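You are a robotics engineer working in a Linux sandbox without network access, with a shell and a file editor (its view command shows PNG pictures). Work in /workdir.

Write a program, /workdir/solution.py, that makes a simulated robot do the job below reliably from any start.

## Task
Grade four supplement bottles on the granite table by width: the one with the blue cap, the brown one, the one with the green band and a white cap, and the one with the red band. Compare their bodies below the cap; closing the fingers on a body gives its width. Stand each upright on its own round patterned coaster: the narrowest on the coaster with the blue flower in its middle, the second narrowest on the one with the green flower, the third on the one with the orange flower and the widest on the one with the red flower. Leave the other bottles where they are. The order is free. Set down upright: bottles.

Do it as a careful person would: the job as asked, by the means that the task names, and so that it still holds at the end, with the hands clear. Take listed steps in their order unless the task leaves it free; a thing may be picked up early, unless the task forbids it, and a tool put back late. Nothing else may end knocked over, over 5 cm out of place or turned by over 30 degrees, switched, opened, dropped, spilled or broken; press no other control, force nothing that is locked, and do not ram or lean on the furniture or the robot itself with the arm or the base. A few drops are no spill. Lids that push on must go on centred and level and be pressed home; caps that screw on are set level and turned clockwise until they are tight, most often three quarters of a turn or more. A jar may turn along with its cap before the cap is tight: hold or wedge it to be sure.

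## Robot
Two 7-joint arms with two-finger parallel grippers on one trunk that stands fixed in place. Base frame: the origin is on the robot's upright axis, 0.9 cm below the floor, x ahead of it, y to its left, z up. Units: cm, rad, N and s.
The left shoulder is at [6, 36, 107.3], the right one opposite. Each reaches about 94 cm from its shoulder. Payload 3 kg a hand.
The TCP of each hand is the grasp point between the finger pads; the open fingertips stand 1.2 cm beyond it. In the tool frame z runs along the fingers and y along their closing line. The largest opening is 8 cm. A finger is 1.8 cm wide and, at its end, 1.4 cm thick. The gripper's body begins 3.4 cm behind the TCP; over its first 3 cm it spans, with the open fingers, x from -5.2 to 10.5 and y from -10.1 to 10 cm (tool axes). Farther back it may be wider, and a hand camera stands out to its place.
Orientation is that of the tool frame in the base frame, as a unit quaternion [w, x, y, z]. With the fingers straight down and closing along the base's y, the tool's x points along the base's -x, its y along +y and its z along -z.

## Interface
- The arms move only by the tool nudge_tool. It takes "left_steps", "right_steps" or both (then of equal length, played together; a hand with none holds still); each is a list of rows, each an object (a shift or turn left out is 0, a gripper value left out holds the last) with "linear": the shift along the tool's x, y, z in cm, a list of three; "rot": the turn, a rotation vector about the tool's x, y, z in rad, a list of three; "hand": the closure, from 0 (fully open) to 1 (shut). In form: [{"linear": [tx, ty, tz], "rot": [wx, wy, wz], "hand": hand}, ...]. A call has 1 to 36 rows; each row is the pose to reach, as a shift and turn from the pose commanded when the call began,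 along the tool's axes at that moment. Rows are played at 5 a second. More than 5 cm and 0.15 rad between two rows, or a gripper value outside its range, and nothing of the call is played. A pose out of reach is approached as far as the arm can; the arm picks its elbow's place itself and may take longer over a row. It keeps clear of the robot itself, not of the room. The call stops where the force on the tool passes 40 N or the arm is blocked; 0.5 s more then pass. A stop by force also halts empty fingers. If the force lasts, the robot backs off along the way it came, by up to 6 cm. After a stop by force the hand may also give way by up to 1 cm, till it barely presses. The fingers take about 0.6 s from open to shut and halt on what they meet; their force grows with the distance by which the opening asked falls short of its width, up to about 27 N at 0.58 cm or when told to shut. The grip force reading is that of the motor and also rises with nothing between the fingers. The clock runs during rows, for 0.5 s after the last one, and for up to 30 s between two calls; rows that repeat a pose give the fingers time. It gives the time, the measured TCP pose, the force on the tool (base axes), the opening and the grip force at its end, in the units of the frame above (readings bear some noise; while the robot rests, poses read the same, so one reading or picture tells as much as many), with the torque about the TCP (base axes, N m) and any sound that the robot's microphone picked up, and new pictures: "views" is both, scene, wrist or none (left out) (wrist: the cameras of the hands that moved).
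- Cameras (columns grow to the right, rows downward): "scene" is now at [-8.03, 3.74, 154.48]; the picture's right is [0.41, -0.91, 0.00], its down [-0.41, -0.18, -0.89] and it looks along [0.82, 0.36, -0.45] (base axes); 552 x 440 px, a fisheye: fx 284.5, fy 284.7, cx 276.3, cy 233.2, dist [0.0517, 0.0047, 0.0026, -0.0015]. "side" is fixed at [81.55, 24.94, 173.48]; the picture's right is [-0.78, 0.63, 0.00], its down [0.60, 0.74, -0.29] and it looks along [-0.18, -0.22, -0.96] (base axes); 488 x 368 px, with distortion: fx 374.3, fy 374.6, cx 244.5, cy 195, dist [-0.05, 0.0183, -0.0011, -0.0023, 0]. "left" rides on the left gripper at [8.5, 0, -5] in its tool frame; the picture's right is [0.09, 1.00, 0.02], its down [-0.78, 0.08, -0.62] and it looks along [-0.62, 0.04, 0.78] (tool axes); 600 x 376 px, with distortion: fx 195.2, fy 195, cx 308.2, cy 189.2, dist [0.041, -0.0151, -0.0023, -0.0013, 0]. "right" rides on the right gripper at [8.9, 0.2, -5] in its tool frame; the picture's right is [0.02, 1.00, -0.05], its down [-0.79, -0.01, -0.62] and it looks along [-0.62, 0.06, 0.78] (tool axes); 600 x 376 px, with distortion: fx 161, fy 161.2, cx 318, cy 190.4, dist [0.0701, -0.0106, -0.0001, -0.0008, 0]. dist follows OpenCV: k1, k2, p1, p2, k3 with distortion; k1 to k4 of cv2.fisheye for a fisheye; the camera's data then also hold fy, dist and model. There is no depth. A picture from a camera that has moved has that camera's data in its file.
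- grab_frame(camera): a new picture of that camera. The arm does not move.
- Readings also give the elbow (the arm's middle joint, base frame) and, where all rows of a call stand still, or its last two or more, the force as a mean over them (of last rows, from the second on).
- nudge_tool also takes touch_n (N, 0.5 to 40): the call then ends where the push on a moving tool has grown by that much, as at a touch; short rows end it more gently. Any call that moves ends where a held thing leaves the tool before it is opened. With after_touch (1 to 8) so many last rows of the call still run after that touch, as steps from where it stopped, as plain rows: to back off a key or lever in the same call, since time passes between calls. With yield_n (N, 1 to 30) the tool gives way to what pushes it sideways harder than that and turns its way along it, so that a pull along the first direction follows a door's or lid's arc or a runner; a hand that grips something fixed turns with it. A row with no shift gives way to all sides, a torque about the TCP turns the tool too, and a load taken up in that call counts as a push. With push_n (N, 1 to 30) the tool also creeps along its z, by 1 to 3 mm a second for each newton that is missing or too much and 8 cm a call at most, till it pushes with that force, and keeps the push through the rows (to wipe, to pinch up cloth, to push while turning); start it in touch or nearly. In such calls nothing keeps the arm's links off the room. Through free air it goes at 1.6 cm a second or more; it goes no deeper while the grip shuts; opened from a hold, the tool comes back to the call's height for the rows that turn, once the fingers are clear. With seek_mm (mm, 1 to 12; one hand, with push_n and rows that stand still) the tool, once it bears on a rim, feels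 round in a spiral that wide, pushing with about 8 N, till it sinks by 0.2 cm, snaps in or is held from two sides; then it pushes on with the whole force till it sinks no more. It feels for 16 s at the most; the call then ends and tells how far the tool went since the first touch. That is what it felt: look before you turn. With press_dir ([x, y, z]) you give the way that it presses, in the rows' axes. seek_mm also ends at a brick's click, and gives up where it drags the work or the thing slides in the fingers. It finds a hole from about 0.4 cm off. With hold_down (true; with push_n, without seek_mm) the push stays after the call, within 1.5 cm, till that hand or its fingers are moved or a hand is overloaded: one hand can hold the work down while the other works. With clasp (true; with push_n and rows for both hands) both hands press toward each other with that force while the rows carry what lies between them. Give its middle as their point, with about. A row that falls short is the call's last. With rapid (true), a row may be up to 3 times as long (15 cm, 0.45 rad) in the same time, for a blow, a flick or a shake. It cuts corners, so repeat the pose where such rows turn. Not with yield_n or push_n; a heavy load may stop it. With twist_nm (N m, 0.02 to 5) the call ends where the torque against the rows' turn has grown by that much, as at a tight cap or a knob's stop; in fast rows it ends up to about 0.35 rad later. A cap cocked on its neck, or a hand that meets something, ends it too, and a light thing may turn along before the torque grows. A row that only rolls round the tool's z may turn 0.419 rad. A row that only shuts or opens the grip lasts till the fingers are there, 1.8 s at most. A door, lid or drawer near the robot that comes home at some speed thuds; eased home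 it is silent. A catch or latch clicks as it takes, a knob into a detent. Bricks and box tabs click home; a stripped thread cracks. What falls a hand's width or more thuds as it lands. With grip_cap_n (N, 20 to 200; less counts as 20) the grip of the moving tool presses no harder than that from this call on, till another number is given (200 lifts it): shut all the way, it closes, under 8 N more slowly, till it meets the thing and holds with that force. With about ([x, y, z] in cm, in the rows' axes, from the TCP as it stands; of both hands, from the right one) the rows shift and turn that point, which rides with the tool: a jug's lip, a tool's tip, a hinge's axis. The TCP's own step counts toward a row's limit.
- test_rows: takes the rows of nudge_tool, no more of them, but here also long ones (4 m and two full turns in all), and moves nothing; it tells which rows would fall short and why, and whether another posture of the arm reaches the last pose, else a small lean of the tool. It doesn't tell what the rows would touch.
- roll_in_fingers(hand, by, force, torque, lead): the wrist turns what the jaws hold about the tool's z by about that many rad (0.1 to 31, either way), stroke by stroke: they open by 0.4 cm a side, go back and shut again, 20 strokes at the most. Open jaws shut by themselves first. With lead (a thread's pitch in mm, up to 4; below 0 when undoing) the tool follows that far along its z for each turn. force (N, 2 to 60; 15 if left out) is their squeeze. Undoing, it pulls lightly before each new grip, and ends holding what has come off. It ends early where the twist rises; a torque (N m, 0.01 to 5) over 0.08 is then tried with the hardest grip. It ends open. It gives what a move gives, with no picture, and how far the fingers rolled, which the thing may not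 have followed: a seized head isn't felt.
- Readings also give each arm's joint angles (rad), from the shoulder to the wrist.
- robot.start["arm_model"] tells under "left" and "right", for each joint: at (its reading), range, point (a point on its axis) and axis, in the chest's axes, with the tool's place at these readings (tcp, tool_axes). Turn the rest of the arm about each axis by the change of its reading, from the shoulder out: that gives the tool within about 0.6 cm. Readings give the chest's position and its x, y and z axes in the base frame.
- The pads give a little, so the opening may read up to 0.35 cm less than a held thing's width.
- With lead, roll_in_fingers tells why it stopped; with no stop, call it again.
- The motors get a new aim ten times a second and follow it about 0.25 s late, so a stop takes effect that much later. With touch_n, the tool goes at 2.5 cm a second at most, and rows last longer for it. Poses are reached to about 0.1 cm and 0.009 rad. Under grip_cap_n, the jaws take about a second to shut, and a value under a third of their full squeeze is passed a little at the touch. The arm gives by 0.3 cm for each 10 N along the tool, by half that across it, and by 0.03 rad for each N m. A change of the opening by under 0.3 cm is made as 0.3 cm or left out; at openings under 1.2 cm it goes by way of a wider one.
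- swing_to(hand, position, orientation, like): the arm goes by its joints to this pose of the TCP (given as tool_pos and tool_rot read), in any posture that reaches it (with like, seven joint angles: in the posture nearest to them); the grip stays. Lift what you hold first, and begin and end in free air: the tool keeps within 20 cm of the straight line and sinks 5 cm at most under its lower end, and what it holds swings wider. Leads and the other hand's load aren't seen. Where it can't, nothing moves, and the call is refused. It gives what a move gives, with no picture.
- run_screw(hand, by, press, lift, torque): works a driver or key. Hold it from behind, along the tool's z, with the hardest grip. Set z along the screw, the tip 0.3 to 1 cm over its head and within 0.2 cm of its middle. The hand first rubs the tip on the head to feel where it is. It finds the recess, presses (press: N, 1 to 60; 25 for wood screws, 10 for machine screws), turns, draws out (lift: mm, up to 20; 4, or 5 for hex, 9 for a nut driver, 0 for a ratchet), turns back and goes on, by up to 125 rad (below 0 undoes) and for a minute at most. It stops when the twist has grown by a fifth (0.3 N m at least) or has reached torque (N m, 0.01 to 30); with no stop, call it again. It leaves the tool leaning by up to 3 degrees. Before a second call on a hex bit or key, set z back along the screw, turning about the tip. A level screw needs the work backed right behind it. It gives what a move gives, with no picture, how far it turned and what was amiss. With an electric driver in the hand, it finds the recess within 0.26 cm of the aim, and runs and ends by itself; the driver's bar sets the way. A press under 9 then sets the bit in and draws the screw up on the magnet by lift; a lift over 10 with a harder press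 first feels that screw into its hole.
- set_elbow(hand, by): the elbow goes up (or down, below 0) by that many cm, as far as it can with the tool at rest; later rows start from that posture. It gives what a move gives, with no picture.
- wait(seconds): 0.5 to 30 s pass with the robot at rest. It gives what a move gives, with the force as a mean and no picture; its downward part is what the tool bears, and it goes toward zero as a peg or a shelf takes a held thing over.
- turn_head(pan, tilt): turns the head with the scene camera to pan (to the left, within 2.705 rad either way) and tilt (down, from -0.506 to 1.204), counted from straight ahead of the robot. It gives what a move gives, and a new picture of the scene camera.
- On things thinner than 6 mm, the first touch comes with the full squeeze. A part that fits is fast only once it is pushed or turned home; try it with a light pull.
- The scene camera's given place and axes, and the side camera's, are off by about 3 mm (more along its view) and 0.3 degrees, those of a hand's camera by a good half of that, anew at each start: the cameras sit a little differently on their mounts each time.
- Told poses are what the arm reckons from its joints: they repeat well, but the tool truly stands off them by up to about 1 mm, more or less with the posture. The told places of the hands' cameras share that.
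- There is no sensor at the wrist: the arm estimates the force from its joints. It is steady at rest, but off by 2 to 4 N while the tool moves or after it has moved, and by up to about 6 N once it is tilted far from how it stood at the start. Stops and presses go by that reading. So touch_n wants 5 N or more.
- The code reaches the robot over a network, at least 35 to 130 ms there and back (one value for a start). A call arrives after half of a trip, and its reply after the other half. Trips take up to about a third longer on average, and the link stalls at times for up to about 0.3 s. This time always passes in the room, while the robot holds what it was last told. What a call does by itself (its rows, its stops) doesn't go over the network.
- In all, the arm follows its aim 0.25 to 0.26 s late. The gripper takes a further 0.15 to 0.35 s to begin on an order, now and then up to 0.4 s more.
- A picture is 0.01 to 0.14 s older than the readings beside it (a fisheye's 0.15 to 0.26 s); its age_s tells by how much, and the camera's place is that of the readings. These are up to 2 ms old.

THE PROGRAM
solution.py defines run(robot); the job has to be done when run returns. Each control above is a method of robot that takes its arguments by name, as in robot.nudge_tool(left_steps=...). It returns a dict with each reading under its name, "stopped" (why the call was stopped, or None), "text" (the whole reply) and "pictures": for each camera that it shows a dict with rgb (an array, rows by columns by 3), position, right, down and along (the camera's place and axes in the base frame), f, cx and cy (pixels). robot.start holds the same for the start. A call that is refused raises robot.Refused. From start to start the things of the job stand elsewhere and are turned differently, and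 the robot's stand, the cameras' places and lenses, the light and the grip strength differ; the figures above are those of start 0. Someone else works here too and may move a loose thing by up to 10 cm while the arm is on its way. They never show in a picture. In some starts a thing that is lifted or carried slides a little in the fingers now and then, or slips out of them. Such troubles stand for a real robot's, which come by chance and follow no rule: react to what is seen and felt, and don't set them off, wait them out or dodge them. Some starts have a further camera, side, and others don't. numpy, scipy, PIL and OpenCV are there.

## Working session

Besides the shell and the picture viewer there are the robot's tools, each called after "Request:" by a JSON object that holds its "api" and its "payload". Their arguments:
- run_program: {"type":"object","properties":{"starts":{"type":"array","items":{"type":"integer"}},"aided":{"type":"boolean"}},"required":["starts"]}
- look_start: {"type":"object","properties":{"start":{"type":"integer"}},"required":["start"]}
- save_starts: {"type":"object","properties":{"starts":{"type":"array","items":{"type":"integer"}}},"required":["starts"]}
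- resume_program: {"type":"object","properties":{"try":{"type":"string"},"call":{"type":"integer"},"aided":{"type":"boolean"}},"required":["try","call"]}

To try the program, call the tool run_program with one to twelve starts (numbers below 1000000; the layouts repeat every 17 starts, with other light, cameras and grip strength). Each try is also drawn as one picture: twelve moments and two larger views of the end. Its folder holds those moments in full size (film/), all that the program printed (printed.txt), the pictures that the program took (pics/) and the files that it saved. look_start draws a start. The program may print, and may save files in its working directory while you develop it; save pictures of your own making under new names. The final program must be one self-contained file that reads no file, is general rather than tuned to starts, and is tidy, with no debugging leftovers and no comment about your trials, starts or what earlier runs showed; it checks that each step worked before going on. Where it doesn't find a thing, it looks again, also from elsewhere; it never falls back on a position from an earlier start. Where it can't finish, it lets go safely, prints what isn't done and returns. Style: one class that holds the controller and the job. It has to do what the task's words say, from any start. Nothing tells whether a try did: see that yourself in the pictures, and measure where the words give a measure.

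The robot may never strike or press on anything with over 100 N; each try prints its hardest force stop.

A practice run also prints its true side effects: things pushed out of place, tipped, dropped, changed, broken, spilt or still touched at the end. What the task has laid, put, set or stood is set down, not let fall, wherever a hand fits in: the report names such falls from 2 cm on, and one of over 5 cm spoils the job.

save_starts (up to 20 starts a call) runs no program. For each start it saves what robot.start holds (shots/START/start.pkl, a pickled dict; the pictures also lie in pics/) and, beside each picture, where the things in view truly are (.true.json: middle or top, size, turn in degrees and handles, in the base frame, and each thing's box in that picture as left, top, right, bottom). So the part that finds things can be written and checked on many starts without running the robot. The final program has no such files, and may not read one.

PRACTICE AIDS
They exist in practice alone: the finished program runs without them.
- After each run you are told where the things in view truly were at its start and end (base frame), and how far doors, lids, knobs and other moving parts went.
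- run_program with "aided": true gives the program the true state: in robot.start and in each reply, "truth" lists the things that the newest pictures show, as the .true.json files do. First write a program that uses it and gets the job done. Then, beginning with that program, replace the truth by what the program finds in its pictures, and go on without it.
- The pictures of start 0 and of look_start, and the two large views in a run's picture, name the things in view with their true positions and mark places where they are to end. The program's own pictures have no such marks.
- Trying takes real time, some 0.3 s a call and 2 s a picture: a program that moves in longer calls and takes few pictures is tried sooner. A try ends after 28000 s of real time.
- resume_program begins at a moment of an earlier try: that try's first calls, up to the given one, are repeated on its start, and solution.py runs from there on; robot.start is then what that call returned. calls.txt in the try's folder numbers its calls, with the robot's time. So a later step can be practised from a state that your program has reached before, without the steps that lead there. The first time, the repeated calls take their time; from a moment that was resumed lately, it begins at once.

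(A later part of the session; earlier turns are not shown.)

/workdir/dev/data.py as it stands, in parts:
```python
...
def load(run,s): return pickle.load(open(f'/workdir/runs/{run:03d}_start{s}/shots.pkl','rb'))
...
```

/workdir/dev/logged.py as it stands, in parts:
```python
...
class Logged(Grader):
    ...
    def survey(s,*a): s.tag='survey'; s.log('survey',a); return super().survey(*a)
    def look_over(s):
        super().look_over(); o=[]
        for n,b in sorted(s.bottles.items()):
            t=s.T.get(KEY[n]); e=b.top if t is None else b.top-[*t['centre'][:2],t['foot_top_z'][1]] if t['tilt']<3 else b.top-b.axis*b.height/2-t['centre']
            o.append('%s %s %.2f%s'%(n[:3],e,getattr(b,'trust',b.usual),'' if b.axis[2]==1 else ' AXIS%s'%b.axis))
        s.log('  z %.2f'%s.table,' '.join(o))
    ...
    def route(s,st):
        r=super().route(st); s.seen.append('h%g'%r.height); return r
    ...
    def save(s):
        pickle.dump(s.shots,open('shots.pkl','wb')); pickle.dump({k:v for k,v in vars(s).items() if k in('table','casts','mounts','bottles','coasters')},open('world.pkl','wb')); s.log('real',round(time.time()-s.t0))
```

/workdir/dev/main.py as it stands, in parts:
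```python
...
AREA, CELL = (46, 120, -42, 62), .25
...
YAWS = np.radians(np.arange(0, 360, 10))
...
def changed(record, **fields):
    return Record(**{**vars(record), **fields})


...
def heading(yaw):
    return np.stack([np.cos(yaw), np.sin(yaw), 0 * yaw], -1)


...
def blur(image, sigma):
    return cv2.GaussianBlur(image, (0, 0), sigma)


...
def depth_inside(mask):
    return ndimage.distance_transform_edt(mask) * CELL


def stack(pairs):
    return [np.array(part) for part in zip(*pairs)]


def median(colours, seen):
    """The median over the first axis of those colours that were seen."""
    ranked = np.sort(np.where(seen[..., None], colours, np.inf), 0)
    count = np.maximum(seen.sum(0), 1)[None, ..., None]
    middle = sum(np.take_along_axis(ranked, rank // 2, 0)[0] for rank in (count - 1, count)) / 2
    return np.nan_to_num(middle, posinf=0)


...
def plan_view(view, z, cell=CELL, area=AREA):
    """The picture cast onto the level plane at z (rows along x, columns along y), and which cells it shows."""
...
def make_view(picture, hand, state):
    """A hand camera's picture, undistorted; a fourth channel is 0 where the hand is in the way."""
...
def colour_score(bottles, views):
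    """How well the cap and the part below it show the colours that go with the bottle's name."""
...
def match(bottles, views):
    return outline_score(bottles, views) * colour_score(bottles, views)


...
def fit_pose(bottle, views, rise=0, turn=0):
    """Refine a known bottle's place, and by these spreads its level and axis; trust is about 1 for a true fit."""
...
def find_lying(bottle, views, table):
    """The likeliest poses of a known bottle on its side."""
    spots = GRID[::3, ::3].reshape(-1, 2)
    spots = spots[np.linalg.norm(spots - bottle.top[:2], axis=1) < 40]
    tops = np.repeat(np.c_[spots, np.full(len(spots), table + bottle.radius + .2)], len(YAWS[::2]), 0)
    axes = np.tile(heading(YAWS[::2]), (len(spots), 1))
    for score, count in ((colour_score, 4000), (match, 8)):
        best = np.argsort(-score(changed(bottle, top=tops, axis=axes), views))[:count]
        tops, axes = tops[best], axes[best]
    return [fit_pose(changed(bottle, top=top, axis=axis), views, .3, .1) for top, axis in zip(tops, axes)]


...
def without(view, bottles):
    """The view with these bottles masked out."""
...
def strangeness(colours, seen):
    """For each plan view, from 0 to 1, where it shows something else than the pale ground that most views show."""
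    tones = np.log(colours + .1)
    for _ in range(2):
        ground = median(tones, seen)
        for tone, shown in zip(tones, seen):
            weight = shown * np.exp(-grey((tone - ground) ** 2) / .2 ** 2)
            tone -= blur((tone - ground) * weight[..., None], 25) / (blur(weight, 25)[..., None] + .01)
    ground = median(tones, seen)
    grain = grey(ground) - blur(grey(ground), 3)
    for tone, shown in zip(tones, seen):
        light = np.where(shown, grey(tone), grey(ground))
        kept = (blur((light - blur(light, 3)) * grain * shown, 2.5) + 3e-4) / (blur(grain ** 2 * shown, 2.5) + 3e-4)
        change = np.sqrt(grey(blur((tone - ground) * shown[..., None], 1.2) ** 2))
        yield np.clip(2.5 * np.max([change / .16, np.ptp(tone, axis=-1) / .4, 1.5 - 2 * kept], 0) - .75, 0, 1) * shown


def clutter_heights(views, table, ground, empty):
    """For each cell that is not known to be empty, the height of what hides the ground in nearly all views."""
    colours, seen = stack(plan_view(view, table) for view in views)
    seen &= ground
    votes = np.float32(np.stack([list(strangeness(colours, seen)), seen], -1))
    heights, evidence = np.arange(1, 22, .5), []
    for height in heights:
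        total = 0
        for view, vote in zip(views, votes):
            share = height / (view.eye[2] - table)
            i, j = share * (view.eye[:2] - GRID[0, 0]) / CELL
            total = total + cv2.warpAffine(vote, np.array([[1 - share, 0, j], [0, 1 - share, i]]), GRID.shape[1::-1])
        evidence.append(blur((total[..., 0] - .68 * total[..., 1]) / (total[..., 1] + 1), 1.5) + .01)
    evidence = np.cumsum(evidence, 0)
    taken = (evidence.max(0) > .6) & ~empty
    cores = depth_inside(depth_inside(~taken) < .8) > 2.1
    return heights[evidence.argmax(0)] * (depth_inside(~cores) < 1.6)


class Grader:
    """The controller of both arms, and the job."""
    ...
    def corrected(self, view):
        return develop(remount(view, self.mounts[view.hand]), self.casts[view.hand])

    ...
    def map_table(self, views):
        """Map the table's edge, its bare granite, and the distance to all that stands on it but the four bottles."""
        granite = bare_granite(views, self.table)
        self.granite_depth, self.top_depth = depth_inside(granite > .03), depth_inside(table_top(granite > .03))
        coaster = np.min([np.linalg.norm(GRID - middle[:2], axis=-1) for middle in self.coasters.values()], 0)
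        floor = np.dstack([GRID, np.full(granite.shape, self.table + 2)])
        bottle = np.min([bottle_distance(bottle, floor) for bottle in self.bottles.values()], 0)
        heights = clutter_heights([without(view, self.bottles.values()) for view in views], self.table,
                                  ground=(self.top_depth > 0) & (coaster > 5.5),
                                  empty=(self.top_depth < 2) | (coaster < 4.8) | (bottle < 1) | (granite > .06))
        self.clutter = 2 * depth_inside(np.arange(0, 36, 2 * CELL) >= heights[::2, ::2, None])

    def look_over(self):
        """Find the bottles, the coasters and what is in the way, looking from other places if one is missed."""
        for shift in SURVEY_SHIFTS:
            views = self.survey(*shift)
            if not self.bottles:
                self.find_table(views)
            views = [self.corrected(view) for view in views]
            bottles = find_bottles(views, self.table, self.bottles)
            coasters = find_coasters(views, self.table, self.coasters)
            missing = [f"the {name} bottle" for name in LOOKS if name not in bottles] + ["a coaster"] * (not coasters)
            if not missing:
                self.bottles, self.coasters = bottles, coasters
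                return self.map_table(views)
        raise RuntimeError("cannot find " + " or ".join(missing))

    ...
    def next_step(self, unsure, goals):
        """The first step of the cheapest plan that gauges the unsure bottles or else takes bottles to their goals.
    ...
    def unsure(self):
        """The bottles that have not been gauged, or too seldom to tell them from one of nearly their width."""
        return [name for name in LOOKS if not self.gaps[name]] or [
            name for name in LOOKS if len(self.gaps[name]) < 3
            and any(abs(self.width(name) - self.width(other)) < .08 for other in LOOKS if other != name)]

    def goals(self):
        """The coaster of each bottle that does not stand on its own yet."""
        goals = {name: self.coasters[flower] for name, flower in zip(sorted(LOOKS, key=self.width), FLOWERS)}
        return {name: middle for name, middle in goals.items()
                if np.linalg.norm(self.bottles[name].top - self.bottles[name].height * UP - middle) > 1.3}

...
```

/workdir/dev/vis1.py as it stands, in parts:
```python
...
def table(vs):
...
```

```bash
cd /workdir; for d in runs/008_*; do echo == $d; ls $d | tr '\n' ' '; echo; cat $d/log.txt | cut -c1-220; done; cat dev/t6.py; dmesg 2>/dev/null | tail -5
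```

```text
== runs/008_start102
log.txt pics printed.txt solution.py 
0 t0 survey (0, 0)
25 t21   z 76.78 blu [ 0.01 -0.1  -0.08] 0.25 bro [-0.06  0.08  0.03] 0.19 gre [-0.    0.   -0.07] 0.18 red [-0.05  0.08 -0.03] 0.11
== runs/008_start103
log.txt pics printed.txt solution.py 
0 t0 survey (0, 0)
25 t24   z 76.55 blu [-0.07 -0.08  0.2 ] 0.29 bro [-0.02 -0.05  0.29] 0.19 gre [-0.05 -0.1   0.25] 0.20 red [-0.09 -0.04  0.27] 0.15
36 t60 ok   gre l tilt0.00 c0.5 gauge 1.08/0.1 1.01/0.1 g4.58 1.13/0.2
47 t79 ok   red l tilt0.00 c0.7 gauge 1.36/0.3 1.06/0.3 g2.99 1.37/0.3
59 t103 ok   blu r tilt0.00 c0.2 gauge 0.96/0.1 0.88/0.1 g4.95 1.02/0.1
== runs/008_start104
log.txt pics printed.txt solution.py 
0 t0 survey (0, 0)
25 t24   z 76.77 blu [ 0.   -0.05  0.01] 0.29 bro [-0.03  0.04  0.01] 0.20 gre [-0.03  0.05  0.08] 0.17 red [-0.07  0.01  0.07] 0.18
36 t54 ok   blu l tilt0.00 c0.1 gauge 1.10/0.1 0.81/0.1 g5.00 1.12/0.1
47 t72 ok   gre l tilt0.00 c0.9 gauge 1.35/0.1 1.48/0.1 g4.60 1.49/0.1
58 t90 ok   red l tilt0.20 c2.8 gauge 1.50/0.1 1.46/0.1 g3.04 1.56/0.1
70 t111 ok   bro r tilt0.00 c0.4 gauge 1.44/0.1 1.40/0.1 g4.40 1.46/0.1
88 t142   touch carry:blue-cap left [0.05 0.03 1.69] [-0.1, 0.0, 0.6] 4.92 
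91 t145 ok   blu l tilt0.40 c0.8 to[86.  1.] h3.7 1.35/0.1 1.26/0.1 g4.96 g4.92 coaster down[ 0.05 -0.02 -0.28] g4.92 1.36/0.2
== runs/008_start105
log.txt pics printed.txt solution.py 
0 t0 survey (0, 0)
25 t21   z 75.40 blu [-0.05 -0.08  0.15] 0.29 bro [-0.13  0.05  0.16] 0.21 gre [-0.01 -0.06  0.24] 0.19 red [-0.12  0.01  0.19] 0.17
36 t53 ok   blu l tilt0.00 c0.1 gauge 1.22/0.0 0.96/0.0 g4.96 1.27/0.1
47 t69 ok   gre l tilt0.00 c0.1 gauge 1.03/0.1 1.00/0.1 g4.56 0.97/0.0
58 t87 ok   red l tilt0.40 c2.0 gauge 1.22/0.1 0.96/0.1 g2.96 1.15/0.1
70 t109 ok   bro r tilt0.00 c0.2 gauge 1.35/0.1 1.14/0.1 g4.40 1.34/0.1
== runs/008_start106
log.txt pics printed.txt solution.py 
0 t0 survey (0, 0)
25 t23   z 76.39 blu [-0.06 -0.07  0.11] 0.24 bro [-0.12  0.01  0.09] 0.19 gre [-0.12  0.04  0.14] 0.16 red [-0.04 -0.03  0.13] 0.15
== runs/008_start107
log.txt pics printed.txt solution.py 
0 t0 survey (0, 0)
25 t22   z 76.31 blu [ 0.07  0.01 -0.08] 0.26 bro [-0.01  0.09 -0.07] 0.21 gre [0.   0.11 0.04] 0.20 red [-0.1   0.08  0.01] 0.15
36 t53 ok   gre l tilt0.00 c0.2 gauge 1.10/0.1 1.13/0.2 g4.61 1.14/0.0
47 t69 ok   blu l tilt0.20 c0.4 gauge 1.35/0.1 1.34/0.1 g5.02 1.40/0.1
58 t84 ok   bro l tilt0.00 c0.4 gauge 1.01/0.3 1.15/0.3 g4.42 1.04/0.3
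69 t104 ok   red l tilt0.00 c0.8 gauge 1.02/0.4 1.04/0.5 g3.03 1.05/0.4
87 t138   touch carry:blue-cap right [0.02 0.01 1.75] [0.2, 0.7, -2.4] 4.85 
90 t141 ok   blu r tilt0.60 c1.2 to[90. -5.] h3.7 1.35/0.1 1.43/0.1 g4.95 g4.85 coaster down[ 0.03  0.01 -0.32] g4.85 1.39/0.1
== runs/008_start108
log.txt pics printed.txt solution.py 
0 t0 survey (0, 0)
25 t23   z 76.19 blu [ 0.02 -0.02 -0.11] 0.25 bro [-0.11  0.04  0.03] 0.22 gre [-0.1   0.06  0.02] 0.21 red [-0.07  0.   -0.06] 0.12
36 t55 ok   bro l tilt0.40 c0.7 gauge 1.30/0.1 1.29/0.0 g4.41 1.38/0.1
== runs/008_start109
log.txt pics printed.txt solution.py 
0 t0 survey (0, 0)
25 t24   z 76.15 blu [-0.07  0.03  0.21] 0.28 bro [-0.07  0.02  0.17] 0.23 gre [-0.13 -0.01  0.22] 0.20 red [-0.06 -0.    0.11] 0.16
36 t56 ok   red l tilt0.00 c0.3 gauge 1.03/0.2 0.87/0.3 g3.01 1.03/0.0
47 t73 ok   bro l tilt0.20 c0.4 gauge 1.03/0.0 0.86/0.0 g4.38 1.15/0.0
59 t94 ok   gre r tilt0.00 c0.2 gauge 1.52/0.1 1.26/0.1 g4.58 1.48/0.1
70 t110 ok   blu r tilt0.20 c0.3 gauge 1.41/0.1 1.35/0.0 g4.93 1.43/0.1
87 t143   touch carry:red-band left [ 0.08 -0.03  0.43] [-1.0, -0.6, -2.1] 2.94 
90 t146 ok   red l tilt0.00 c0.3 to[72. 27.] h3.7 1.03/0.1 0.84/0.0 g3.01 g2.94 coaster down[ 0.03  0.   -0.02] g2.94 1.09/0.2
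== runs/008_start110
log.txt pics printed.txt solution.py 
0 t0 survey (0, 0)
25 t24   z 75.64 blu [-0.09  0.01  0.14] 0.25 bro [-0.16 -0.01  0.18] 0.17 gre [-0.16  0.09  0.23] 0.16 red [-0.19  0.03  0.18] 0.12
36 t56 ok   red l tilt0.00 c0.3 gauge 0.76/0.1 0.72/0.1 g3.02 0.76/0.0
48 t78 ok   blu r tilt0.00 c0.1 gauge 0.98/0.0 0.71/0.0 g5.00 1.03/0.1
59 t95 ok   bro r tilt0.00 c0.2 gauge 1.17/0.2 1.33/0.1 g4.38 1.23/0.1
64 t104 MOVED go:green-band magnesium bottle [63.7, -1.7, 80.2] [61.0, -12.5, 77.9] 90
65 t104 FAIL gre r tilt0.00 c0.3 gauge 1.31/0.1 0.08/0.5
65 t104 survey (0, 0)
== runs/008_start111
log.txt pics printed.txt solution.py 
0 t0 survey (0, 0)
25 t23   z 75.74 blu [-0.12 -0.07 -0.03] 0.28 bro [-0.06 -0.06  0.11] 0.22 gre [-0.15 -0.03  0.09] 0.19 red [-0.11 -0.03 -0.03] 0.16
36 t56 ok   red l tilt0.00 c0.2 gauge 1.10/0.2 0.75/0.4 g3.00 1.06/0.2
48 t76 ok   blu r tilt0.00 c0.1 gauge 1.28/0.1 1.18/0.0 g4.98 1.32/0.1
59 t91 ok   bro r tilt0.00 c0.2 gauge 1.21/0.1 1.10/0.1 g4.41 1.15/0.1
64 t99 MOVED go:green-band magnesium bottle [62.4, -7.4, 80.5] [59.3, -20.0, 78.2] 90
65 t99 FAIL gre r tilt0.00 c0.2 gauge 1.32/0.1 0.03/0.2
65 t99 survey (0, 0)
66 t101 MOVED survey magnesium bottle [59.1, -19.9, 78.2] [57.9, -19.6, 78.1] 90
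== runs/008_start112
log.txt pics printed.txt solution.py 
0 t0 survey (0, 0)
25 t21   z 75.93 blu [-0.03 -0.13  0.11] 0.25 bro [ 0.07 -0.08  0.2 ] 0.16 gre [-0.03  0.01  0.07] 0.17 red [-0.06  0.01  0.04] 0.11
36 t52 ok   bro l tilt0.40 c0.7 gauge 1.85/0.1 1.74/0.1 g4.37 1.73/0.1
== runs/008_start114
log.txt pics printed.txt solution.py 
0 t0 survey (0, 0)
25 t23   z 76.58 blu [ 0.04 -0.05  0.11] 0.27 bro [0.02 0.04 0.12] 0.17 gre [-0.04  0.01  0.14] 0.19 red [-0.05  0.04 -0.06] 0.14
36 t56 ok   red l tilt0.00 c0.7 gauge 1.87/0.1 1.56/0.1 g3.03 1.81/0.1
48 t77 ok   gre r tilt0.00 c0.3 gauge 1.07/0.2 0.98/0.3 g4.62 1.05/0.2
59 t95 ok   blu r tilt0.00 c0.4 gauge 1.41/0.1 1.22/0.1 g5.00 1.43/0.1
70 t114 ok   bro r tilt0.00 c0.7 gauge 1.14/0.1 0.94/0.4 g4.42 1.15/0.1
87 t145   touch carry:blue-cap right [ 0.05 -0.02  1.68] [0.5, -1.3, 0.9] 4.9 
90 t149 ok   blu r tilt0.20 c0.6 to[ 86. -13.] h3.7 1.52/0.1 1.43/0.1 g4.96 g4.90 coaster down[ 0.13 -0.03 -0.33] g4.90 1.32/0.2
from logged import *
sh=[x for x in pickle.load(open('/workdir/runs/006_start10/shots.pkl','rb')) if x['tag']=='survey']
G=Grader(Record(start=pickle.load(open('/workdir/shots/10/start.pkl','rb'))))
G.survey=lambda *a:[make_view(x,x['cam'],x['state']) for x in sh[:12]]
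import cProfile
cProfile.run('G.look_over()','p.prof')
import pstats; pstats.Stats('p.prof').sort_stats('cumtime').print_stats('main.py',12)
print(G.table,G.casts); [print(b) for b in G.bottles.values()]; print(G.coasters); print([(t['name'],t['centre'],t['foot_top_z']) for t in sh[0]['truth'] if t['name'] in NAMES])
for _ in range(12):
    u=G.unsure(); g={} if u else G.goals()
    if not(u or g): break
    t0=time.time(); st=G.next_step(u,g); r=None if st.to is st.bottle else G.route(st).height
    print(st.bottle.name,st.hand,st.cost,r,time.time()-t0); G.bottles[st.bottle.name]=st.to; G.gaps[st.bottle.name].append(2.4*st.bottle.cap)
```

```bash
cd /workdir/dev; cat > mem.py <<'E'
from logged import *
import resource,tracemalloc
rss=lambda:resource.getrusage(resource.RUSAGE_SELF).ru_maxrss//1024
print('import',rss())
sh=[x for x in pickle.load(open('/workdir/runs/007_start11/shots.pkl','rb')) if x['tag']=='survey'][:16]
G=Grader(Record(start=pickle.load(open('/workdir/shots/11/start.pkl','rb'))))
G.survey=lambda *a:[make_view(x,x['cam'],x['state']) for x in sh[:16]]
print('load',rss())
tracemalloc.start()
def wrap(o,n):
    f=getattr(o,n)
    def g(*a,**k):
        b=tracemalloc.get_traced_memory()[0]; tracemalloc.reset_peak(); t=time.process_time(); r=f(*a,**k); print(n,'base',b>>20,'peak',tracemalloc.get_traced_memory()[1]>>20,'rss',rss(),'cpu %.1f'%(time.process_time()-t)); return r
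    setattr(o,n,g)
for n in('find_table','map_table','next_step','route'): wrap(G,n)
for n in('find_bottles','find_coasters','find_lying'): wrap(main,n)
G.look_over()
for _ in range(12):
    u=G.unsure(); g={} if u else G.goals()
    if not(u or g): break
    st=G.next_step(u,g); r=None if st.to is st.bottle else G.route(st).height
    G.bottles[st.bottle.name]=st.to; G.gaps[st.bottle.name].append(2.4*st.bottle.cap)
v=[G.corrected(x) for x in G.survey()]
main.find_lying(G.bottles['green-band'],v,G.table)
E
python mem.py; cat ../runs/008_start110/printed.txt | head; ls ../runs/008_start110/pics ../runs/008_start111/pics
```

```text
import 93
load 143
find_table base 55 peak 98 rss 236 cpu 7.7
find_bottles base 96 peak 110 rss 294 cpu 6.4
find_coasters base 96 peak 148 rss 294 cpu 0.2
map_table base 96 peak 258 rss 398 cpu 2.2
next_step base 18 peak 48 rss 398 cpu 1.0
next_step base 19 peak 48 rss 398 cpu 1.0
next_step base 19 peak 48 rss 398 cpu 1.0
next_step base 19 peak 48 rss 398 cpu 1.0
next_step base 19 peak 53 rss 398 cpu 3.5
route base 19 peak 57 rss 398 cpu 0.2
next_step base 19 peak 52 rss 398 cpu 2.5
route base 19 peak 62 rss 398 cpu 0.2
next_step base 19 peak 48 rss 398 cpu 1.8
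route base 19 peak 60 rss 398 cpu 0.2
next_step base 19 peak 46 rss 398 cpu 1.4
route base 19 peak 53 rss 398 cpu 0.2
find_lying base 115 peak 218 rss 409 cpu 6.1
../runs/008_start110/pics:
000_left.json
000_left.png
000_right.json
000_right.png
000_scene.json
000_scene.png
000_side.json
000_side.png
003_left.json
003_left.png
004_right.json
004_right.png
006_left.json
006_left.png
007_right.json
007_right.png
010_left.json
010_left.png
011_right.json
011_right.png
014_left.json
014_left.png
015_right.json
015_right.png
017_left.json
017_left.png
018_right.json
018_right.png
021_left.json
021_left.png
022_right.json
022_right.png
024_left.json
024_left.png
025_right.json
025_right.png
028_left.json
028_left.png
029_right.json
029_right.png
034_left.json
034_left.png
037_left.json
037_left.png
043_left.json
043_left.png
050_right.json
050_right.png
052_right.json
052_right.png
059_right.json
059_right.png
064_right.json
064_right.png
066_right.json
066_right.png
073_right.json
073_right.png
078_right.json
078_right.png
080_right.json
080_right.png

../runs/008_start111/pics:
000_left.json
000_left.png
000_right.json
000_right.png
000_scene.json
000_scene.png
000_side.json
000_side.png
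003_left.json
003_left.png
004_right.json
004_right.png
007_left.json
007_left.png
008_right.json
008_right.png
010_left.json
010_left.png
011_right.json
011_right.png
014_left.json
014_left.png
015_right.json
015_right.png
017_left.json
017_left.png
018_right.json
018_right.png
021_left.json
021_left.png
022_right.json
022_right.png
024_left.json
024_left.png
025_right.json
025_right.png
027_left.json
027_left.png
028_right.json
028_right.png
033_left.json
033_left.png
036_left.json
036_left.png
042_left.json
042_left.png
049_right.json
049_right.png
051_right.json
051_right.png
058_right.json
058_right.png
062_right.json
062_right.png
065_right.json
065_right.png
071_right.json
071_right.png
076_right.json
076_right.png
078_right.json
078_right.png
```

```bash
cd /workdir; python -c "
from PIL import Image
fs=['runs/008_start110/pics/%s_right.png'%n for n in('064','066')]+['runs/008_start111/pics/%s_right.png'%n for n in ('062','065')]
o=Image.new('RGB',(1200,752))
for i,f in enumerate(fs): o.paste(Image.open(f),(600*(i%2),376*(i//2)))
o.save('/tmp/a.png')"; cat runs/008_start110/pics/064_right.json | head -c 600; echo; cat runs/008_start110/pics/066_right.json | head -c 600
```

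```text
{"position": [68.85, 16.52, 95.54], "right": [0.7206, -0.6922, -0.0388], "down": [-0.5717, -0.625, 0.5315], "along": [-0.3921, -0.3608, -0.8462], "f": 231.0, "cx": 298.8, "cy": 194.2, "fy": 231.6, "dist": [0.069, -0.0336, 0.0019, -0.0007, 0], "model": "radial", "age_s": 0.049}
{"position": [68.82, 16.5, 92.79], "right": [0.7211, -0.6915, -0.0431], "down": [-0.5739, -0.6309, 0.522], "along": [-0.3882, -0.3517, -0.8518], "f": 231.0, "cx": 298.8, "cy": 194.2, "fy": 231.6, "dist": [0.069, -0.0336, 0.0019, -0.0007, 0], "model": "radial", "age_s": 0.029}
```

View /tmp/a.png

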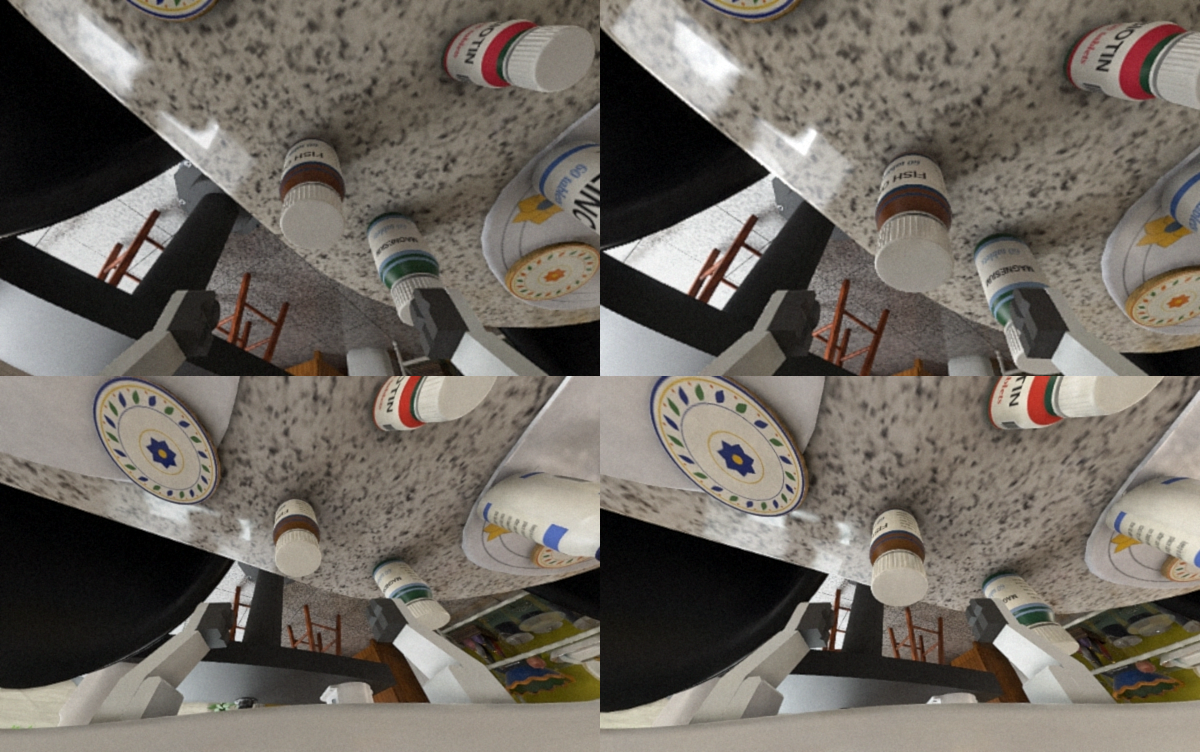

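```bash
cd /workdir; python -c "
from PIL import Image
fs=['runs/008_start110/pics/%s_right.png'%n for n in('078','080')]+['runs/008_start111/pics/%s_right.png'%n for n in ('076','078')]
o=Image.new('RGB',(1200,752))
for i,f in enumerate(fs): o.paste(Image.open(f),(600*(i%2),376*(i//2)))
o.save('/tmp/a.png')"; for f in runs/008_start110/pics/0{78,80}_right.json runs/008_start111/pics/0{76,78}_right.json; do head -c 170 $f; echo; done
```

```text
{"position": [67.59, -9.42, 95.74], "right": [-0.8954, -0.444, -0.0337], "down": [-0.3945, 0.7559, 0.5226], "along": [-0.2065, 0.4812, -0.8519], "f": 231.0, "cx": 298.8, 
{"position": [67.61, -9.48, 92.49], "right": [-0.8955, -0.4437, -0.034], "down": [-0.3943, 0.7558, 0.5228], "along": [-0.2063, 0.4815, -0.8517], "f": 231.0, "cx": 298.8, 
{"position": [68.97, -3.08, 95.56], "right": [0.5109, -0.8586, 0.0422], "down": [-0.69, -0.3802, 0.6159], "along": [-0.5128, -0.3438, -0.7866], "f": 162.1, "cx": 296.4, "
{"position": [68.98, -3.14, 92.68], "right": [0.5108, -0.8587, 0.0426], "down": [-0.6903, -0.3801, 0.6156], "along": [-0.5124, -0.3439, -0.7869], "f": 162.1, "cx": 296.4,
```

View /tmp/a.png

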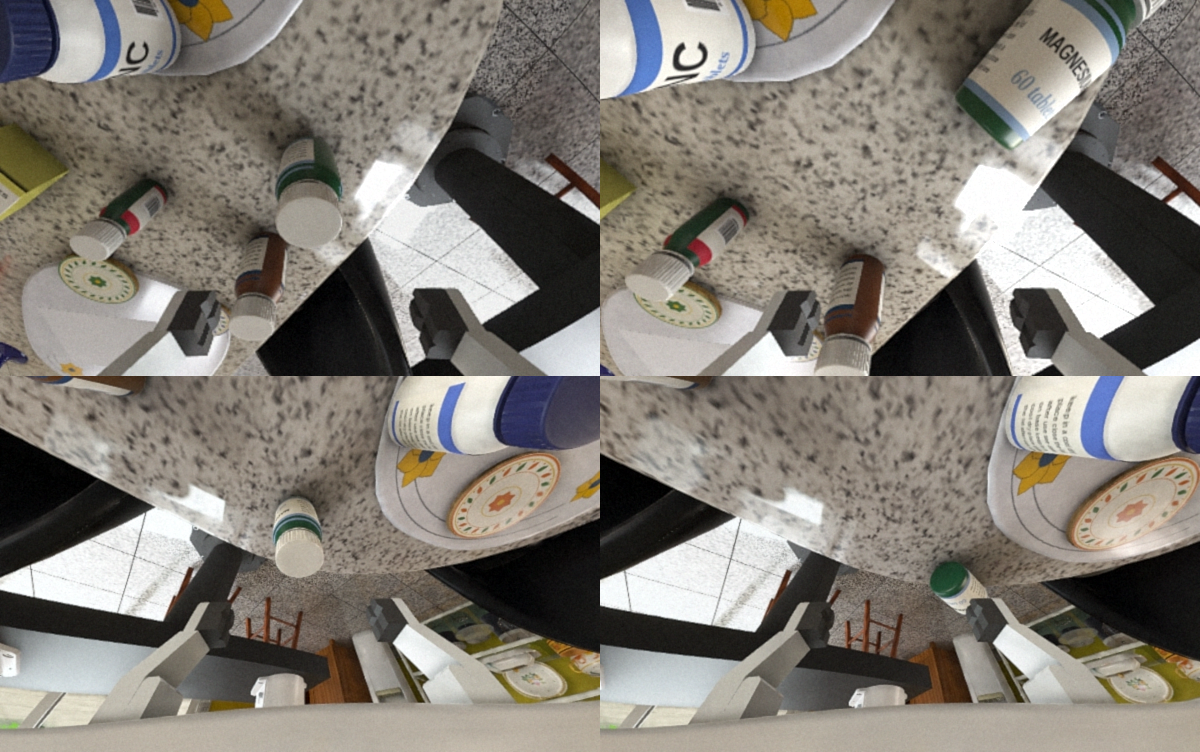

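```bash
cd /workdir/dev; cp main.py main_v1.py; python - <<'E'
s=open('main.py').read()
def rep(a,b):
    global s
    assert s.count(a)==1,(s.count(a),a)
    s=s.replace(a,b)
rep('''            views = [self.corrected(view) for view in views]
''','''            for k, view in enumerate(views):
                views[k] = self.corrected(view)
''')
rep('''def clutter_heights(views, table, ground, empty):
    """For each cell that is not known to be empty, the height of what hides the ground in nearly all views."""
    colours, seen = stack(plan_view(view, table) for view in views)
    seen &= ground
    votes = np.float32(np.stack([list(strangeness(colours, seen)), seen], -1))
    heights, evidence = np.arange(1, 22, .5), []
    for height in heights:
''','''def clutter_heights(views, table, bottles, ground, empty):
    """For each cell that is not known to be empty, the height of what else hides the ground in nearly all views."""
    colours, seen = stack(plan_view(without(view, bottles), table) for view in views)
    seen &= ground
    votes = [np.float32(np.dstack(pair)) for pair in zip(strangeness(colours, seen), seen)]
    evidence, best, heights = np.zeros((3, *ground.shape))
    for height in np.arange(1, 22, .5):
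''')
rep('''        evidence.append(blur((total[..., 0] - .68 * total[..., 1]) / (total[..., 1] + 1), 1.5) + .01)
    evidence = np.cumsum(evidence, 0)
    taken = (evidence.max(0) > .6) & ~empty
    cores = depth_inside(depth_inside(~taken) < .8) > 2.1
    return heights[evidence.argmax(0)] * (depth_inside(~cores) < 1.6)
''','''        evidence = evidence + blur((total[..., 0] - .68 * total[..., 1]) / (total[..., 1] + 1), 1.5) + .01
        heights[evidence > best], best = height, np.maximum(best, evidence)
    cores = depth_inside(depth_inside((best < .6) | empty) < .8) > 2.1
    return heights * (depth_inside(~cores) < 1.6)


def distance_field(heights):
    """The distance to things of these heights, for each cube of two cells over the table."""
    levels = np.float32(np.arange(0, 36, 2 * CELL))
    field = np.full((*heights[::2, ::2].shape, len(levels)), 99, np.float32)
    for height in np.unique(heights[heights > 0]).tolist():
        aside = np.float32(depth_inside(heights < height)[::2, ::2, None])
        field = np.minimum(field, np.hypot(aside, np.maximum(levels - height, 0)))
    return field
''')
rep('''        heights = clutter_heights([without(view, self.bottles.values()) for view in views], self.table,
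''','''        heights = clutter_heights(views, self.table, self.bottles.values(),
''')
rep('''        self.clutter = 2 * depth_inside(np.arange(0, 36, 2 * CELL) >= heights[::2, ::2, None])
''','''        self.clutter = distance_field(heights)
''')
rep('''    ranked = np.sort(np.where(seen[..., None], colours, np.inf), 0)
''','''    ranked = np.where(seen[..., None], colours, np.float32(np.inf))
    ranked.sort(0)
''')
rep('''    tones = np.log(colours + .1)
''','''    tones = np.log(colours + .1, out=colours)
''')
rep('''    tops = np.repeat(np.c_[spots, np.full(len(spots), table + bottle.radius + .2)], len(YAWS[::2]), 0)
    axes = np.tile(heading(YAWS[::2]), (len(spots), 1))
    for score, count in ((colour_score, 4000), (match, 8)):
        best = np.argsort(-score(changed(bottle, top=tops, axis=axes), views))[:count]
        tops, axes = tops[best], axes[best]
    return [fit_pose(changed(bottle, top=top, axis=axis), views, .3, .1) for top, axis in zip(tops, axes)]
''','''    spots, guesses = np.c_[spots, np.full(len(spots), table + bottle.radius + .2)], []
    for axis in heading(YAWS[::2]):
        tops = spots[np.argsort(-colour_score(changed(bottle, top=spots, axis=axis), views))[:250]]
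        scores = match(changed(bottle, top=tops, axis=axis), views)
        guesses.append(changed(bottle, top=tops[scores.argmax()], axis=axis, trust=scores.max() / bottle.usual))
    return [fit_pose(guess, views, .3, .1) for guess in sorted(guesses, key=lambda guess: guess.trust)[-5:]]
''')
open('main.py','w').write(s)
E
python mem.py
```

```text
import 94
load 143
find_table base 55 peak 98 rss 236 cpu 7.6
find_bottles base 100 peak 113 rss 247 cpu 6.8
find_coasters base 100 peak 152 rss 285 cpu 0.2
map_table base 100 peak 164 rss 300 cpu 2.4
next_step base 10 peak 40 rss 300 cpu 1.0
next_step base 10 peak 40 rss 300 cpu 1.0
next_step base 10 peak 40 rss 300 cpu 1.0
next_step base 10 peak 40 rss 300 cpu 1.0
next_step base 10 peak 45 rss 300 cpu 3.4
route base 10 peak 49 rss 300 cpu 0.2
next_step base 10 peak 43 rss 300 cpu 2.4
route base 10 peak 54 rss 300 cpu 0.2
next_step base 10 peak 40 rss 300 cpu 1.8
route base 10 peak 51 rss 300 cpu 0.2
next_step base 10 peak 38 rss 300 cpu 1.4
route base 10 peak 45 rss 300 cpu 0.2
find_lying base 107 peak 112 rss 325 cpu 5.6
```

```bash
cd /workdir/dev; sed -i 's/tones = np.log(colours + .1, out=colours)/tones = np.log(colours + .1)/' main.py; python t6.py | tail -16 | cut -c1-200
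```

```text
75.84681097850915 {'left': array([1.05, 1.01, 0.94], dtype=float32), 'right': array([1.11, 0.99, 0.9 ], dtype=float32)}
namespace(name='blue-cap', top=array([ 74.58, -14.75,  87.52]), height=np.float64(11.671734181123126), cap=np.float64(2.0774959238051025), radius=np.float64(2.534545027042225), cap_depth=np.float64(2.
namespace(name='brown', top=array([83.33, -1.15, 85.51]), height=np.float64(9.666380943746724), cap=np.float64(1.8521134265497896), radius=np.float64(2.259578380390743), cap_depth=np.float64(2.0987645
namespace(name='green-band', top=array([65.3 ,  8.32, 85.38]), height=np.float64(9.536512205081499), cap=np.float64(1.9009089106128019), radius=np.float64(2.3191088709476184), cap_depth=np.float64(2.1
namespace(name='red-band', top=array([59.69, -1.78, 83.96]), height=np.float64(8.11456243761176), cap=np.float64(1.2772539192692873), radius=np.float64(1.5582497815085306), cap_depth=np.float64(1.9685
{'blue': array([67.15, 21.75, 76.95]), 'green': array([78.25, 18.9 , 76.95]), 'orange': array([ 68.95, -24.15,  76.95]), 'red': array([ 79.75, -21.9 ,  76.95])}
[('biotin bottle', [59.8, -1.8, 79.9], [75.9, 83.9]), ('fish oil bottle', [83.3, -1.1, 80.7], [75.9, 85.4]), ('magnesium bottle', [65.4, 8.3, 80.6], [75.9, 85.3]), ('zinc bottle', [74.6, -14.6, 81.9],
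blue-cap right 0.10443645303699475 None 0.6675186157226562
green-band right 0.1497360230748841 None 0.6728410720825195
red-band right 0.27156720568200565 None 0.6638743877410889
brown right 1.0736862368900058 None 0.6643819808959961
blue-cap right 0.09493618579195803 3.7 2.652923107147217
green-band right 0.4524041795463061 3.7 1.8038222789764404
red-band left 0.18778883340887925 3.7 1.4999289512634277
brown left 2.2392934804154283 3.7 1.1931729316711426
```

Request:
{"api": "run_program", "payload": {"starts": [110,111,102,104,106,108], "aided": true}}

```text
start 110: the program ran to its end; ended at 279 s after 164 calls; force stops 0; side effects: magnesium bottle tipped; picture: runs/009_start110/film.png
truly, at the start (base frame, cm): biotin bottle middle [76.2, 8.6, 79.5], turned -166.0 degrees; tile coaster middle [66.4, 26.8, 76.3], turned 65.0 degrees; fish oil bottle middle [63.0, 10.0, 80.3], turned 164.0 degrees; tile coaster middle [79.9, 24.5, 76.3], turned -2.0 degrees; magnesium bottle middle [63.7, -1.7, 80.2], turned 169.0 degrees; tile coaster middle [73.6, -18.4, 76.3], turned -57.0 degrees; zinc bottle middle [78.4, -5.3, 81.5], turned -132.0 degrees; tile coaster middle [86.2, -15.0, 76.3], turned 159.0 degrees; laminated placemat middle [90.1, -16.8, 75.7], turned -1.0 degrees; laminated placemat middle [75.4, 42.9, 75.7], turned -92.0 degrees
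truly, at the end (base frame, cm): biotin bottle middle [66.7, 26.8, 80.6], turned -146.0 degrees; tile coaster middle [66.5, 26.8, 76.3], turned 65.0 degrees; fish oil bottle middle [79.8, 24.5, 81.4], turned 173.0 degrees; tile coaster middle [79.9, 24.5, 76.3], turned -2.0 degrees; magnesium bottle middle [62.9, -2.5, 77.9], turned 124.0 degrees; tile coaster middle [73.6, -18.4, 76.3], turned -57.0 degrees; zinc bottle middle [86.1, -15.0, 82.2], turned -141.0 degrees; tile coaster middle [86.2, -15.0, 76.3], turned 159.0 degrees; laminated placemat middle [75.4, 42.9, 75.7], turned -92.0 degrees; paper napkin middle [77.8, 42.2, 75.9], its own corners [[83.7, 52.7, 75.9], [67.3, 48.0, 75.9], [72.0, 31.7, 75.9], [88.3, 36.3, 75.9]], 100% lying open; lozenge box middle [88.2, 11.9, 77.7], turned 147.0 degrees; laminated placemat middle [90.1, -16.8, 75.7], turned -1.0 degrees; calcium bottle middle [96.4, 29.0, 81.8], turned 168.0 degrees; vitamin c bottle middle [97.5, 16.2, 81.8], turned -173.0 degrees
Not done: there is no clear way to carry the green-band bottle. Bottles not seen on their coasters: green-band.

start 111: the program ran to its end; ended at 268 s after 177 calls; force stops 0; side effects: none; picture: runs/009_start111/film.png
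truly, at the start (base frame, cm): biotin bottle middle [77.6, 5.5, 79.8], turned 176.0 degrees; tile coaster middle [67.2, 23.0, 76.5], turned 32.0 degrees; fish oil bottle middle [65.8, 9.8, 80.5], turned 175.0 degrees; tile coaster middle [81.7, 22.0, 76.5], turned 162.0 degrees; magnesium bottle middle [62.4, -7.4, 80.5], turned -173.0 degrees; tile coaster middle [74.9, -26.3, 76.5], turned -132.0 degrees; zinc bottle middle [75.6, -11.7, 81.7], turned -6.0 degrees; tile coaster middle [85.3, -20.4, 76.5], turned 56.0 degrees; laminated placemat middle [77.8, 39.5, 76.0], turned -94.0 degrees; paper napkin middle [80.2, 38.8, 76.2], its own corners [[86.5, 49.0, 76.2], [70.0, 45.0, 76.2], [74.0, 28.5, 76.2], [90.5, 32.5, 76.2]], 100% lying open; laminated placemat middle [89.7, -21.4, 76.0], turned 8.0 degrees; lozenge box middle [91.7, 13.4, 77.9], turned 174.0 degrees; calcium bottle middle [98.3, 25.9, 82.0], turned -148.0 degrees
truly, at the end (base frame, cm): biotin bottle middle [67.3, 23.0, 80.9], turned -124.0 degrees; tile coaster middle [67.3, 23.0, 76.5], turned 32.0 degrees; fish oil bottle middle [81.6, 21.9, 81.6], turned -175.0 degrees; tile coaster middle [81.7, 22.0, 76.5], turned 162.0 degrees; magnesium bottle middle [74.9, -26.4, 81.5], turned 167.0 degrees; tile coaster middle [74.9, -26.3, 76.5], turned -132.0 degrees; zinc bottle middle [85.3, -20.6, 82.4], turned -12.0 degrees; tile coaster middle [85.3, -20.4, 76.5], turned 56.0 degrees; laminated placemat middle [77.8, 39.5, 76.0], turned -94.0 degrees; paper napkin middle [80.3, 38.8, 76.2], its own corners [[86.5, 49.0, 76.2], [70.0, 45.0, 76.2], [74.0, 28.5, 76.2], [90.5, 32.5, 76.2]], 100% lying open; laminated placemat middle [89.7, -21.4, 76.0], turned 8.0 degrees; lozenge box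 middle [91.7, 13.4, 77.9], turned 174.0 degrees; calcium bottle middle [98.3, 25.9, 82.0], turned -148.0 degrees
The red-band bottle, 3.00 cm in the fingers, stands on the blue flower.
The brown bottle, 4.41 cm in the fingers, stands on the green flower.
The green-band bottle, 4.58 cm in the fingers, stands on the orange flower.
The blue-cap bottle, 4.98 cm in the fingers, stands on the red flower.

start 102: the program ran to its end; ended at 274 s after 176 calls; force stops 0; side effects: none; picture: runs/009_start102/film.png
truly, at the start (base frame, cm): biotin bottle middle [64.2, 1.1, 80.9], turned 158.0 degrees; tile coaster middle [69.0, 27.3, 77.6], turned 112.0 degrees; fish oil bottle middle [62.4, 10.7, 81.6], turned 179.0 degrees; tile coaster middle [80.7, 25.7, 77.6], turned -36.0 degrees; magnesium bottle middle [78.6, 10.2, 81.6], turned -165.0 degrees; tile coaster middle [72.8, -17.4, 77.6], turned -90.0 degrees; zinc bottle middle [79.1, -3.2, 82.9], turned 128.0 degrees; tile coaster middle [83.1, -16.3, 77.6], turned 128.0 degrees; laminated placemat middle [75.4, 43.6, 77.1], turned -91.0 degrees; paper napkin middle [77.8, 42.9, 77.3], its own corners [[83.5, 53.5, 77.3], [67.2, 48.6, 77.3], [72.2, 32.3, 77.3], [88.5, 37.3, 77.3]], 100% lying open; laminated placemat middle [88.4, -17.5, 77.1], turned -7.0 degrees
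truly, at the end (base frame, cm): biotin bottle middle [69.0, 27.3, 82.0], turned 177.0 degrees; tile coaster middle [69.0, 27.3, 77.6], turned 112.0 degrees; fish oil bottle middle [80.8, 25.7, 82.7], turned -161.0 degrees; tile coaster middle [80.8, 25.7, 77.6], turned -36.0 degrees; magnesium bottle middle [72.9, -17.5, 82.7], turned 176.0 degrees; tile coaster middle [72.8, -17.4, 77.6], turned -90.0 degrees; zinc bottle middle [83.2, -16.4, 83.6], turned 118.0 degrees; tile coaster middle [83.1, -16.3, 77.6], turned 128.0 degrees; laminated placemat middle [75.4, 43.6, 77.1], turned -91.0 degrees; paper napkin middle [77.9, 42.9, 77.3], its own corners [[83.5, 53.5, 77.3], [67.2, 48.6, 77.3], [72.2, 32.3, 77.3], [88.5, 37.3, 77.3]], 100% lying open; lozenge box middle [90.6, 19.5, 79.2], turned 159.0 degrees; laminated placemat middle [88.4, -17.5, 77.1], turned -7.0 degrees; toy duck middle [94.2, 37.8, 80.0], turned -179.0 degrees; calcium bottle middle [98.7, 28.1, 83.1], turned -176.0 degrees; vitamin c bottle middle [98.4, 17.2, 83.1], turned -178.0 degrees
The red-band bottle, 3.04 cm in the fingers, stands on the blue flower.
The brown bottle, 4.41 cm in the fingers, stands on the green flower.
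The green-band bottle, 4.58 cm in the fingers, stands on the orange flower.
The blue-cap bottle, 5.00 cm in the fingers, stands on the red flower.

start 104: the program ran to its end; ended at 281 s after 176 calls; force stops 0; side effects: none; picture: runs/009_start104/film.png
truly, at the start (base frame, cm): biotin bottle middle [69.6, 19.4, 80.8], turned -56.0 degrees; tile coaster middle [66.2, 40.8, 77.6], turned 174.0 degrees; fish oil bottle middle [64.8, 11.3, 81.6], turned 156.0 degrees; tile coaster middle [78.6, 42.3, 77.6], turned 33.0 degrees; magnesium bottle middle [64.1, 24.5, 81.5], turned -121.0 degrees; tile coaster middle [73.1, 2.0, 77.6], turned -64.0 degrees; zinc bottle middle [76.4, 10.8, 82.8], turned -146.0 degrees; tile coaster middle [85.6, 1.0, 77.6], turned 125.0 degrees
truly, at the end (base frame, cm): biotin bottle middle [66.2, 40.8, 81.9], turned -36.0 degrees; tile coaster middle [66.3, 40.8, 77.6], turned 174.0 degrees; fish oil bottle middle [78.6, 42.3, 82.7], turned -177.0 degrees; tile coaster middle [78.6, 42.3, 77.6], turned 33.0 degrees; magnesium bottle middle [73.2, 1.9, 82.6], turned -101.0 degrees; tile coaster middle [73.1, 2.0, 77.6], turned -64.0 degrees; zinc bottle middle [85.5, 1.1, 83.5], turned -146.0 degrees; tile coaster middle [85.7, 1.0, 77.6], turned 125.0 degrees; lozenge box middle [86.5, 31.2, 79.0], turned 144.0 degrees; laminated placemat middle [88.9, -0.6, 77.0], turned -11.0 degrees; calcium bottle middle [92.7, 43.8, 83.1], turned 178.0 degrees; laminated placemat middle [72.5, 59.3, 77.0], turned -88.0 degrees; paper napkin middle [75.0, 58.9, 77.2], its own corners [[79.9, 69.8, 77.2], [64.0, 63.9, 77.2], [70.0, 47.9, 77.2], [85.9, 53.9, 77.2]], 100% lying open; vitamin c bottle middle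 [100.3, 34.4, 83.1], turned -139.0 degrees
The red-band bottle, 3.02 cm in the fingers, stands on the blue flower.
The brown bottle, 4.40 cm in the fingers, stands on the green flower.
The green-band bottle, 4.62 cm in the fingers, stands on the orange flower.
The blue-cap bottle, 5.00 cm in the fingers, stands on the red flower.

start 106: the program ran to its end; ended at 266 s after 175 calls; force stops 0; side effects: none; picture: runs/009_start106/film.png
truly, at the start (base frame, cm): biotin bottle middle [70.4, 24.0, 80.3], turned 127.0 degrees; tile coaster middle [66.1, 39.4, 77.1], turned -156.0 degrees; fish oil bottle middle [64.5, 14.3, 81.1], turned 7.0 degrees; tile coaster middle [77.6, 42.0, 77.1], turned 151.0 degrees; magnesium bottle middle [62.0, 22.5, 81.0], turned -89.0 degrees; tile coaster middle [75.9, 0.2, 77.1], turned -138.0 degrees; zinc bottle middle [92.9, 13.2, 82.3], turned -97.0 degrees; tile coaster middle [89.0, 3.4, 77.1], turned 51.0 degrees; laminated placemat middle [92.2, 2.2, 76.5], turned 0.0 degrees
truly, at the end (base frame, cm): biotin bottle middle [66.1, 39.5, 81.4], turned 137.0 degrees; tile coaster middle [66.1, 39.4, 77.1], turned -156.0 degrees; fish oil bottle middle [77.5, 41.9, 82.2], turned 37.0 degrees; tile coaster middle [77.6, 42.0, 77.1], turned 151.0 degrees; magnesium bottle middle [76.0, 0.2, 82.1], turned -109.0 degrees; tile coaster middle [75.9, 0.2, 77.1], turned -138.0 degrees; zinc bottle middle [88.9, 3.6, 83.0], turned -102.0 degrees; tile coaster middle [89.0, 3.4, 77.1], turned 51.0 degrees; lozenge box middle [86.9, 30.8, 79.2], turned -32.0 degrees; vitamin c bottle middle [97.2, 26.8, 82.6], turned -148.0 degrees; laminated placemat middle [92.2, 2.2, 76.5], turned 0.0 degrees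; laminated placemat middle [72.2, 58.5, 76.5], turned -85.0 degrees; paper napkin middle [74.7, 58.1, 76.7], its own corners [[79.3, 69.2, 76.7], [63.6, 62.7, 76.7], [70.2, 47.0, 76.7], [85.8, 53.6, 76.7]], 100% lying open; calcium bottle middle [97.8, 42.4, 82.6], turned -163.0 degrees
The red-band bottle, 3.02 cm in the fingers, stands on the blue flower.
The brown bottle, 4.40 cm in the fingers, stands on the green flower.
The green-band bottle, 4.60 cm in the fingers, stands on the orange flower.
The blue-cap bottle, 4.98 cm in the fingers, stands on the red flower.

start 108: the program ran to its end; ended at 284 s after 175 calls; force stops 0; side effects: none; picture: runs/009_start108/film.png
truly, at the start (base frame, cm): biotin bottle middle [70.1, 1.3, 80.3], turned -111.0 degrees; tile coaster middle [73.6, 25.4, 77.0], turned -52.0 degrees; fish oil bottle middle [84.2, 6.6, 81.1], turned -5.0 degrees; tile coaster middle [85.8, 23.3, 77.0], turned 3.0 degrees; magnesium bottle middle [69.5, 9.0, 81.0], turned -142.0 degrees; tile coaster middle [78.5, -22.6, 77.0], turned 132.0 degrees; zinc bottle middle [88.0, -9.1, 82.3], turned 110.0 degrees; tile coaster middle [92.8, -20.6, 77.0], turned -45.0 degrees; laminated placemat middle [83.0, 42.0, 76.5], turned -93.0 degrees; paper napkin middle [85.5, 41.3, 76.7], its own corners [[91.5, 51.7, 76.7], [75.1, 47.2, 76.7], [79.5, 30.8, 76.7], [95.9, 35.3, 76.7]], 100% lying open
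truly, at the end (base frame, cm): biotin bottle middle [73.6, 25.3, 81.4], turned -91.0 degrees; tile coaster middle [73.6, 25.3, 77.0], turned -52.0 degrees; fish oil bottle middle [85.7, 23.4, 82.1], turned 4.0 degrees; tile coaster middle [85.8, 23.3, 77.0], turned 3.0 degrees; magnesium bottle middle [78.6, -22.7, 82.1], turned -142.0 degrees; tile coaster middle [78.5, -22.6, 77.0], turned 132.0 degrees; zinc bottle middle [92.7, -20.7, 83.0], turned 100.0 degrees; tile coaster middle [92.8, -20.6, 77.0], turned -45.0 degrees; laminated placemat middle [83.0, 42.0, 76.5], turned -93.0 degrees; paper napkin middle [85.5, 41.3, 76.7], its own corners [[91.5, 51.7, 76.7], [75.1, 47.2, 76.7], [79.5, 30.8, 76.7], [95.9, 35.3, 76.7]], 100% lying open; lozenge box middle [94.9, 10.5, 81.1], turned 158.0 degrees; calcium bottle middle [100.8, 24.2, 82.5], turned -139.0 degrees
The red-band bottle, 3.02 cm in the fingers, stands on the blue flower.
The brown bottle, 4.41 cm in the fingers, stands on the green flower.
The green-band bottle, 4.61 cm in the fingers, stands on the orange flower.
The blue-cap bottle, 4.99 cm in the fingers, stands on the red flower.
```

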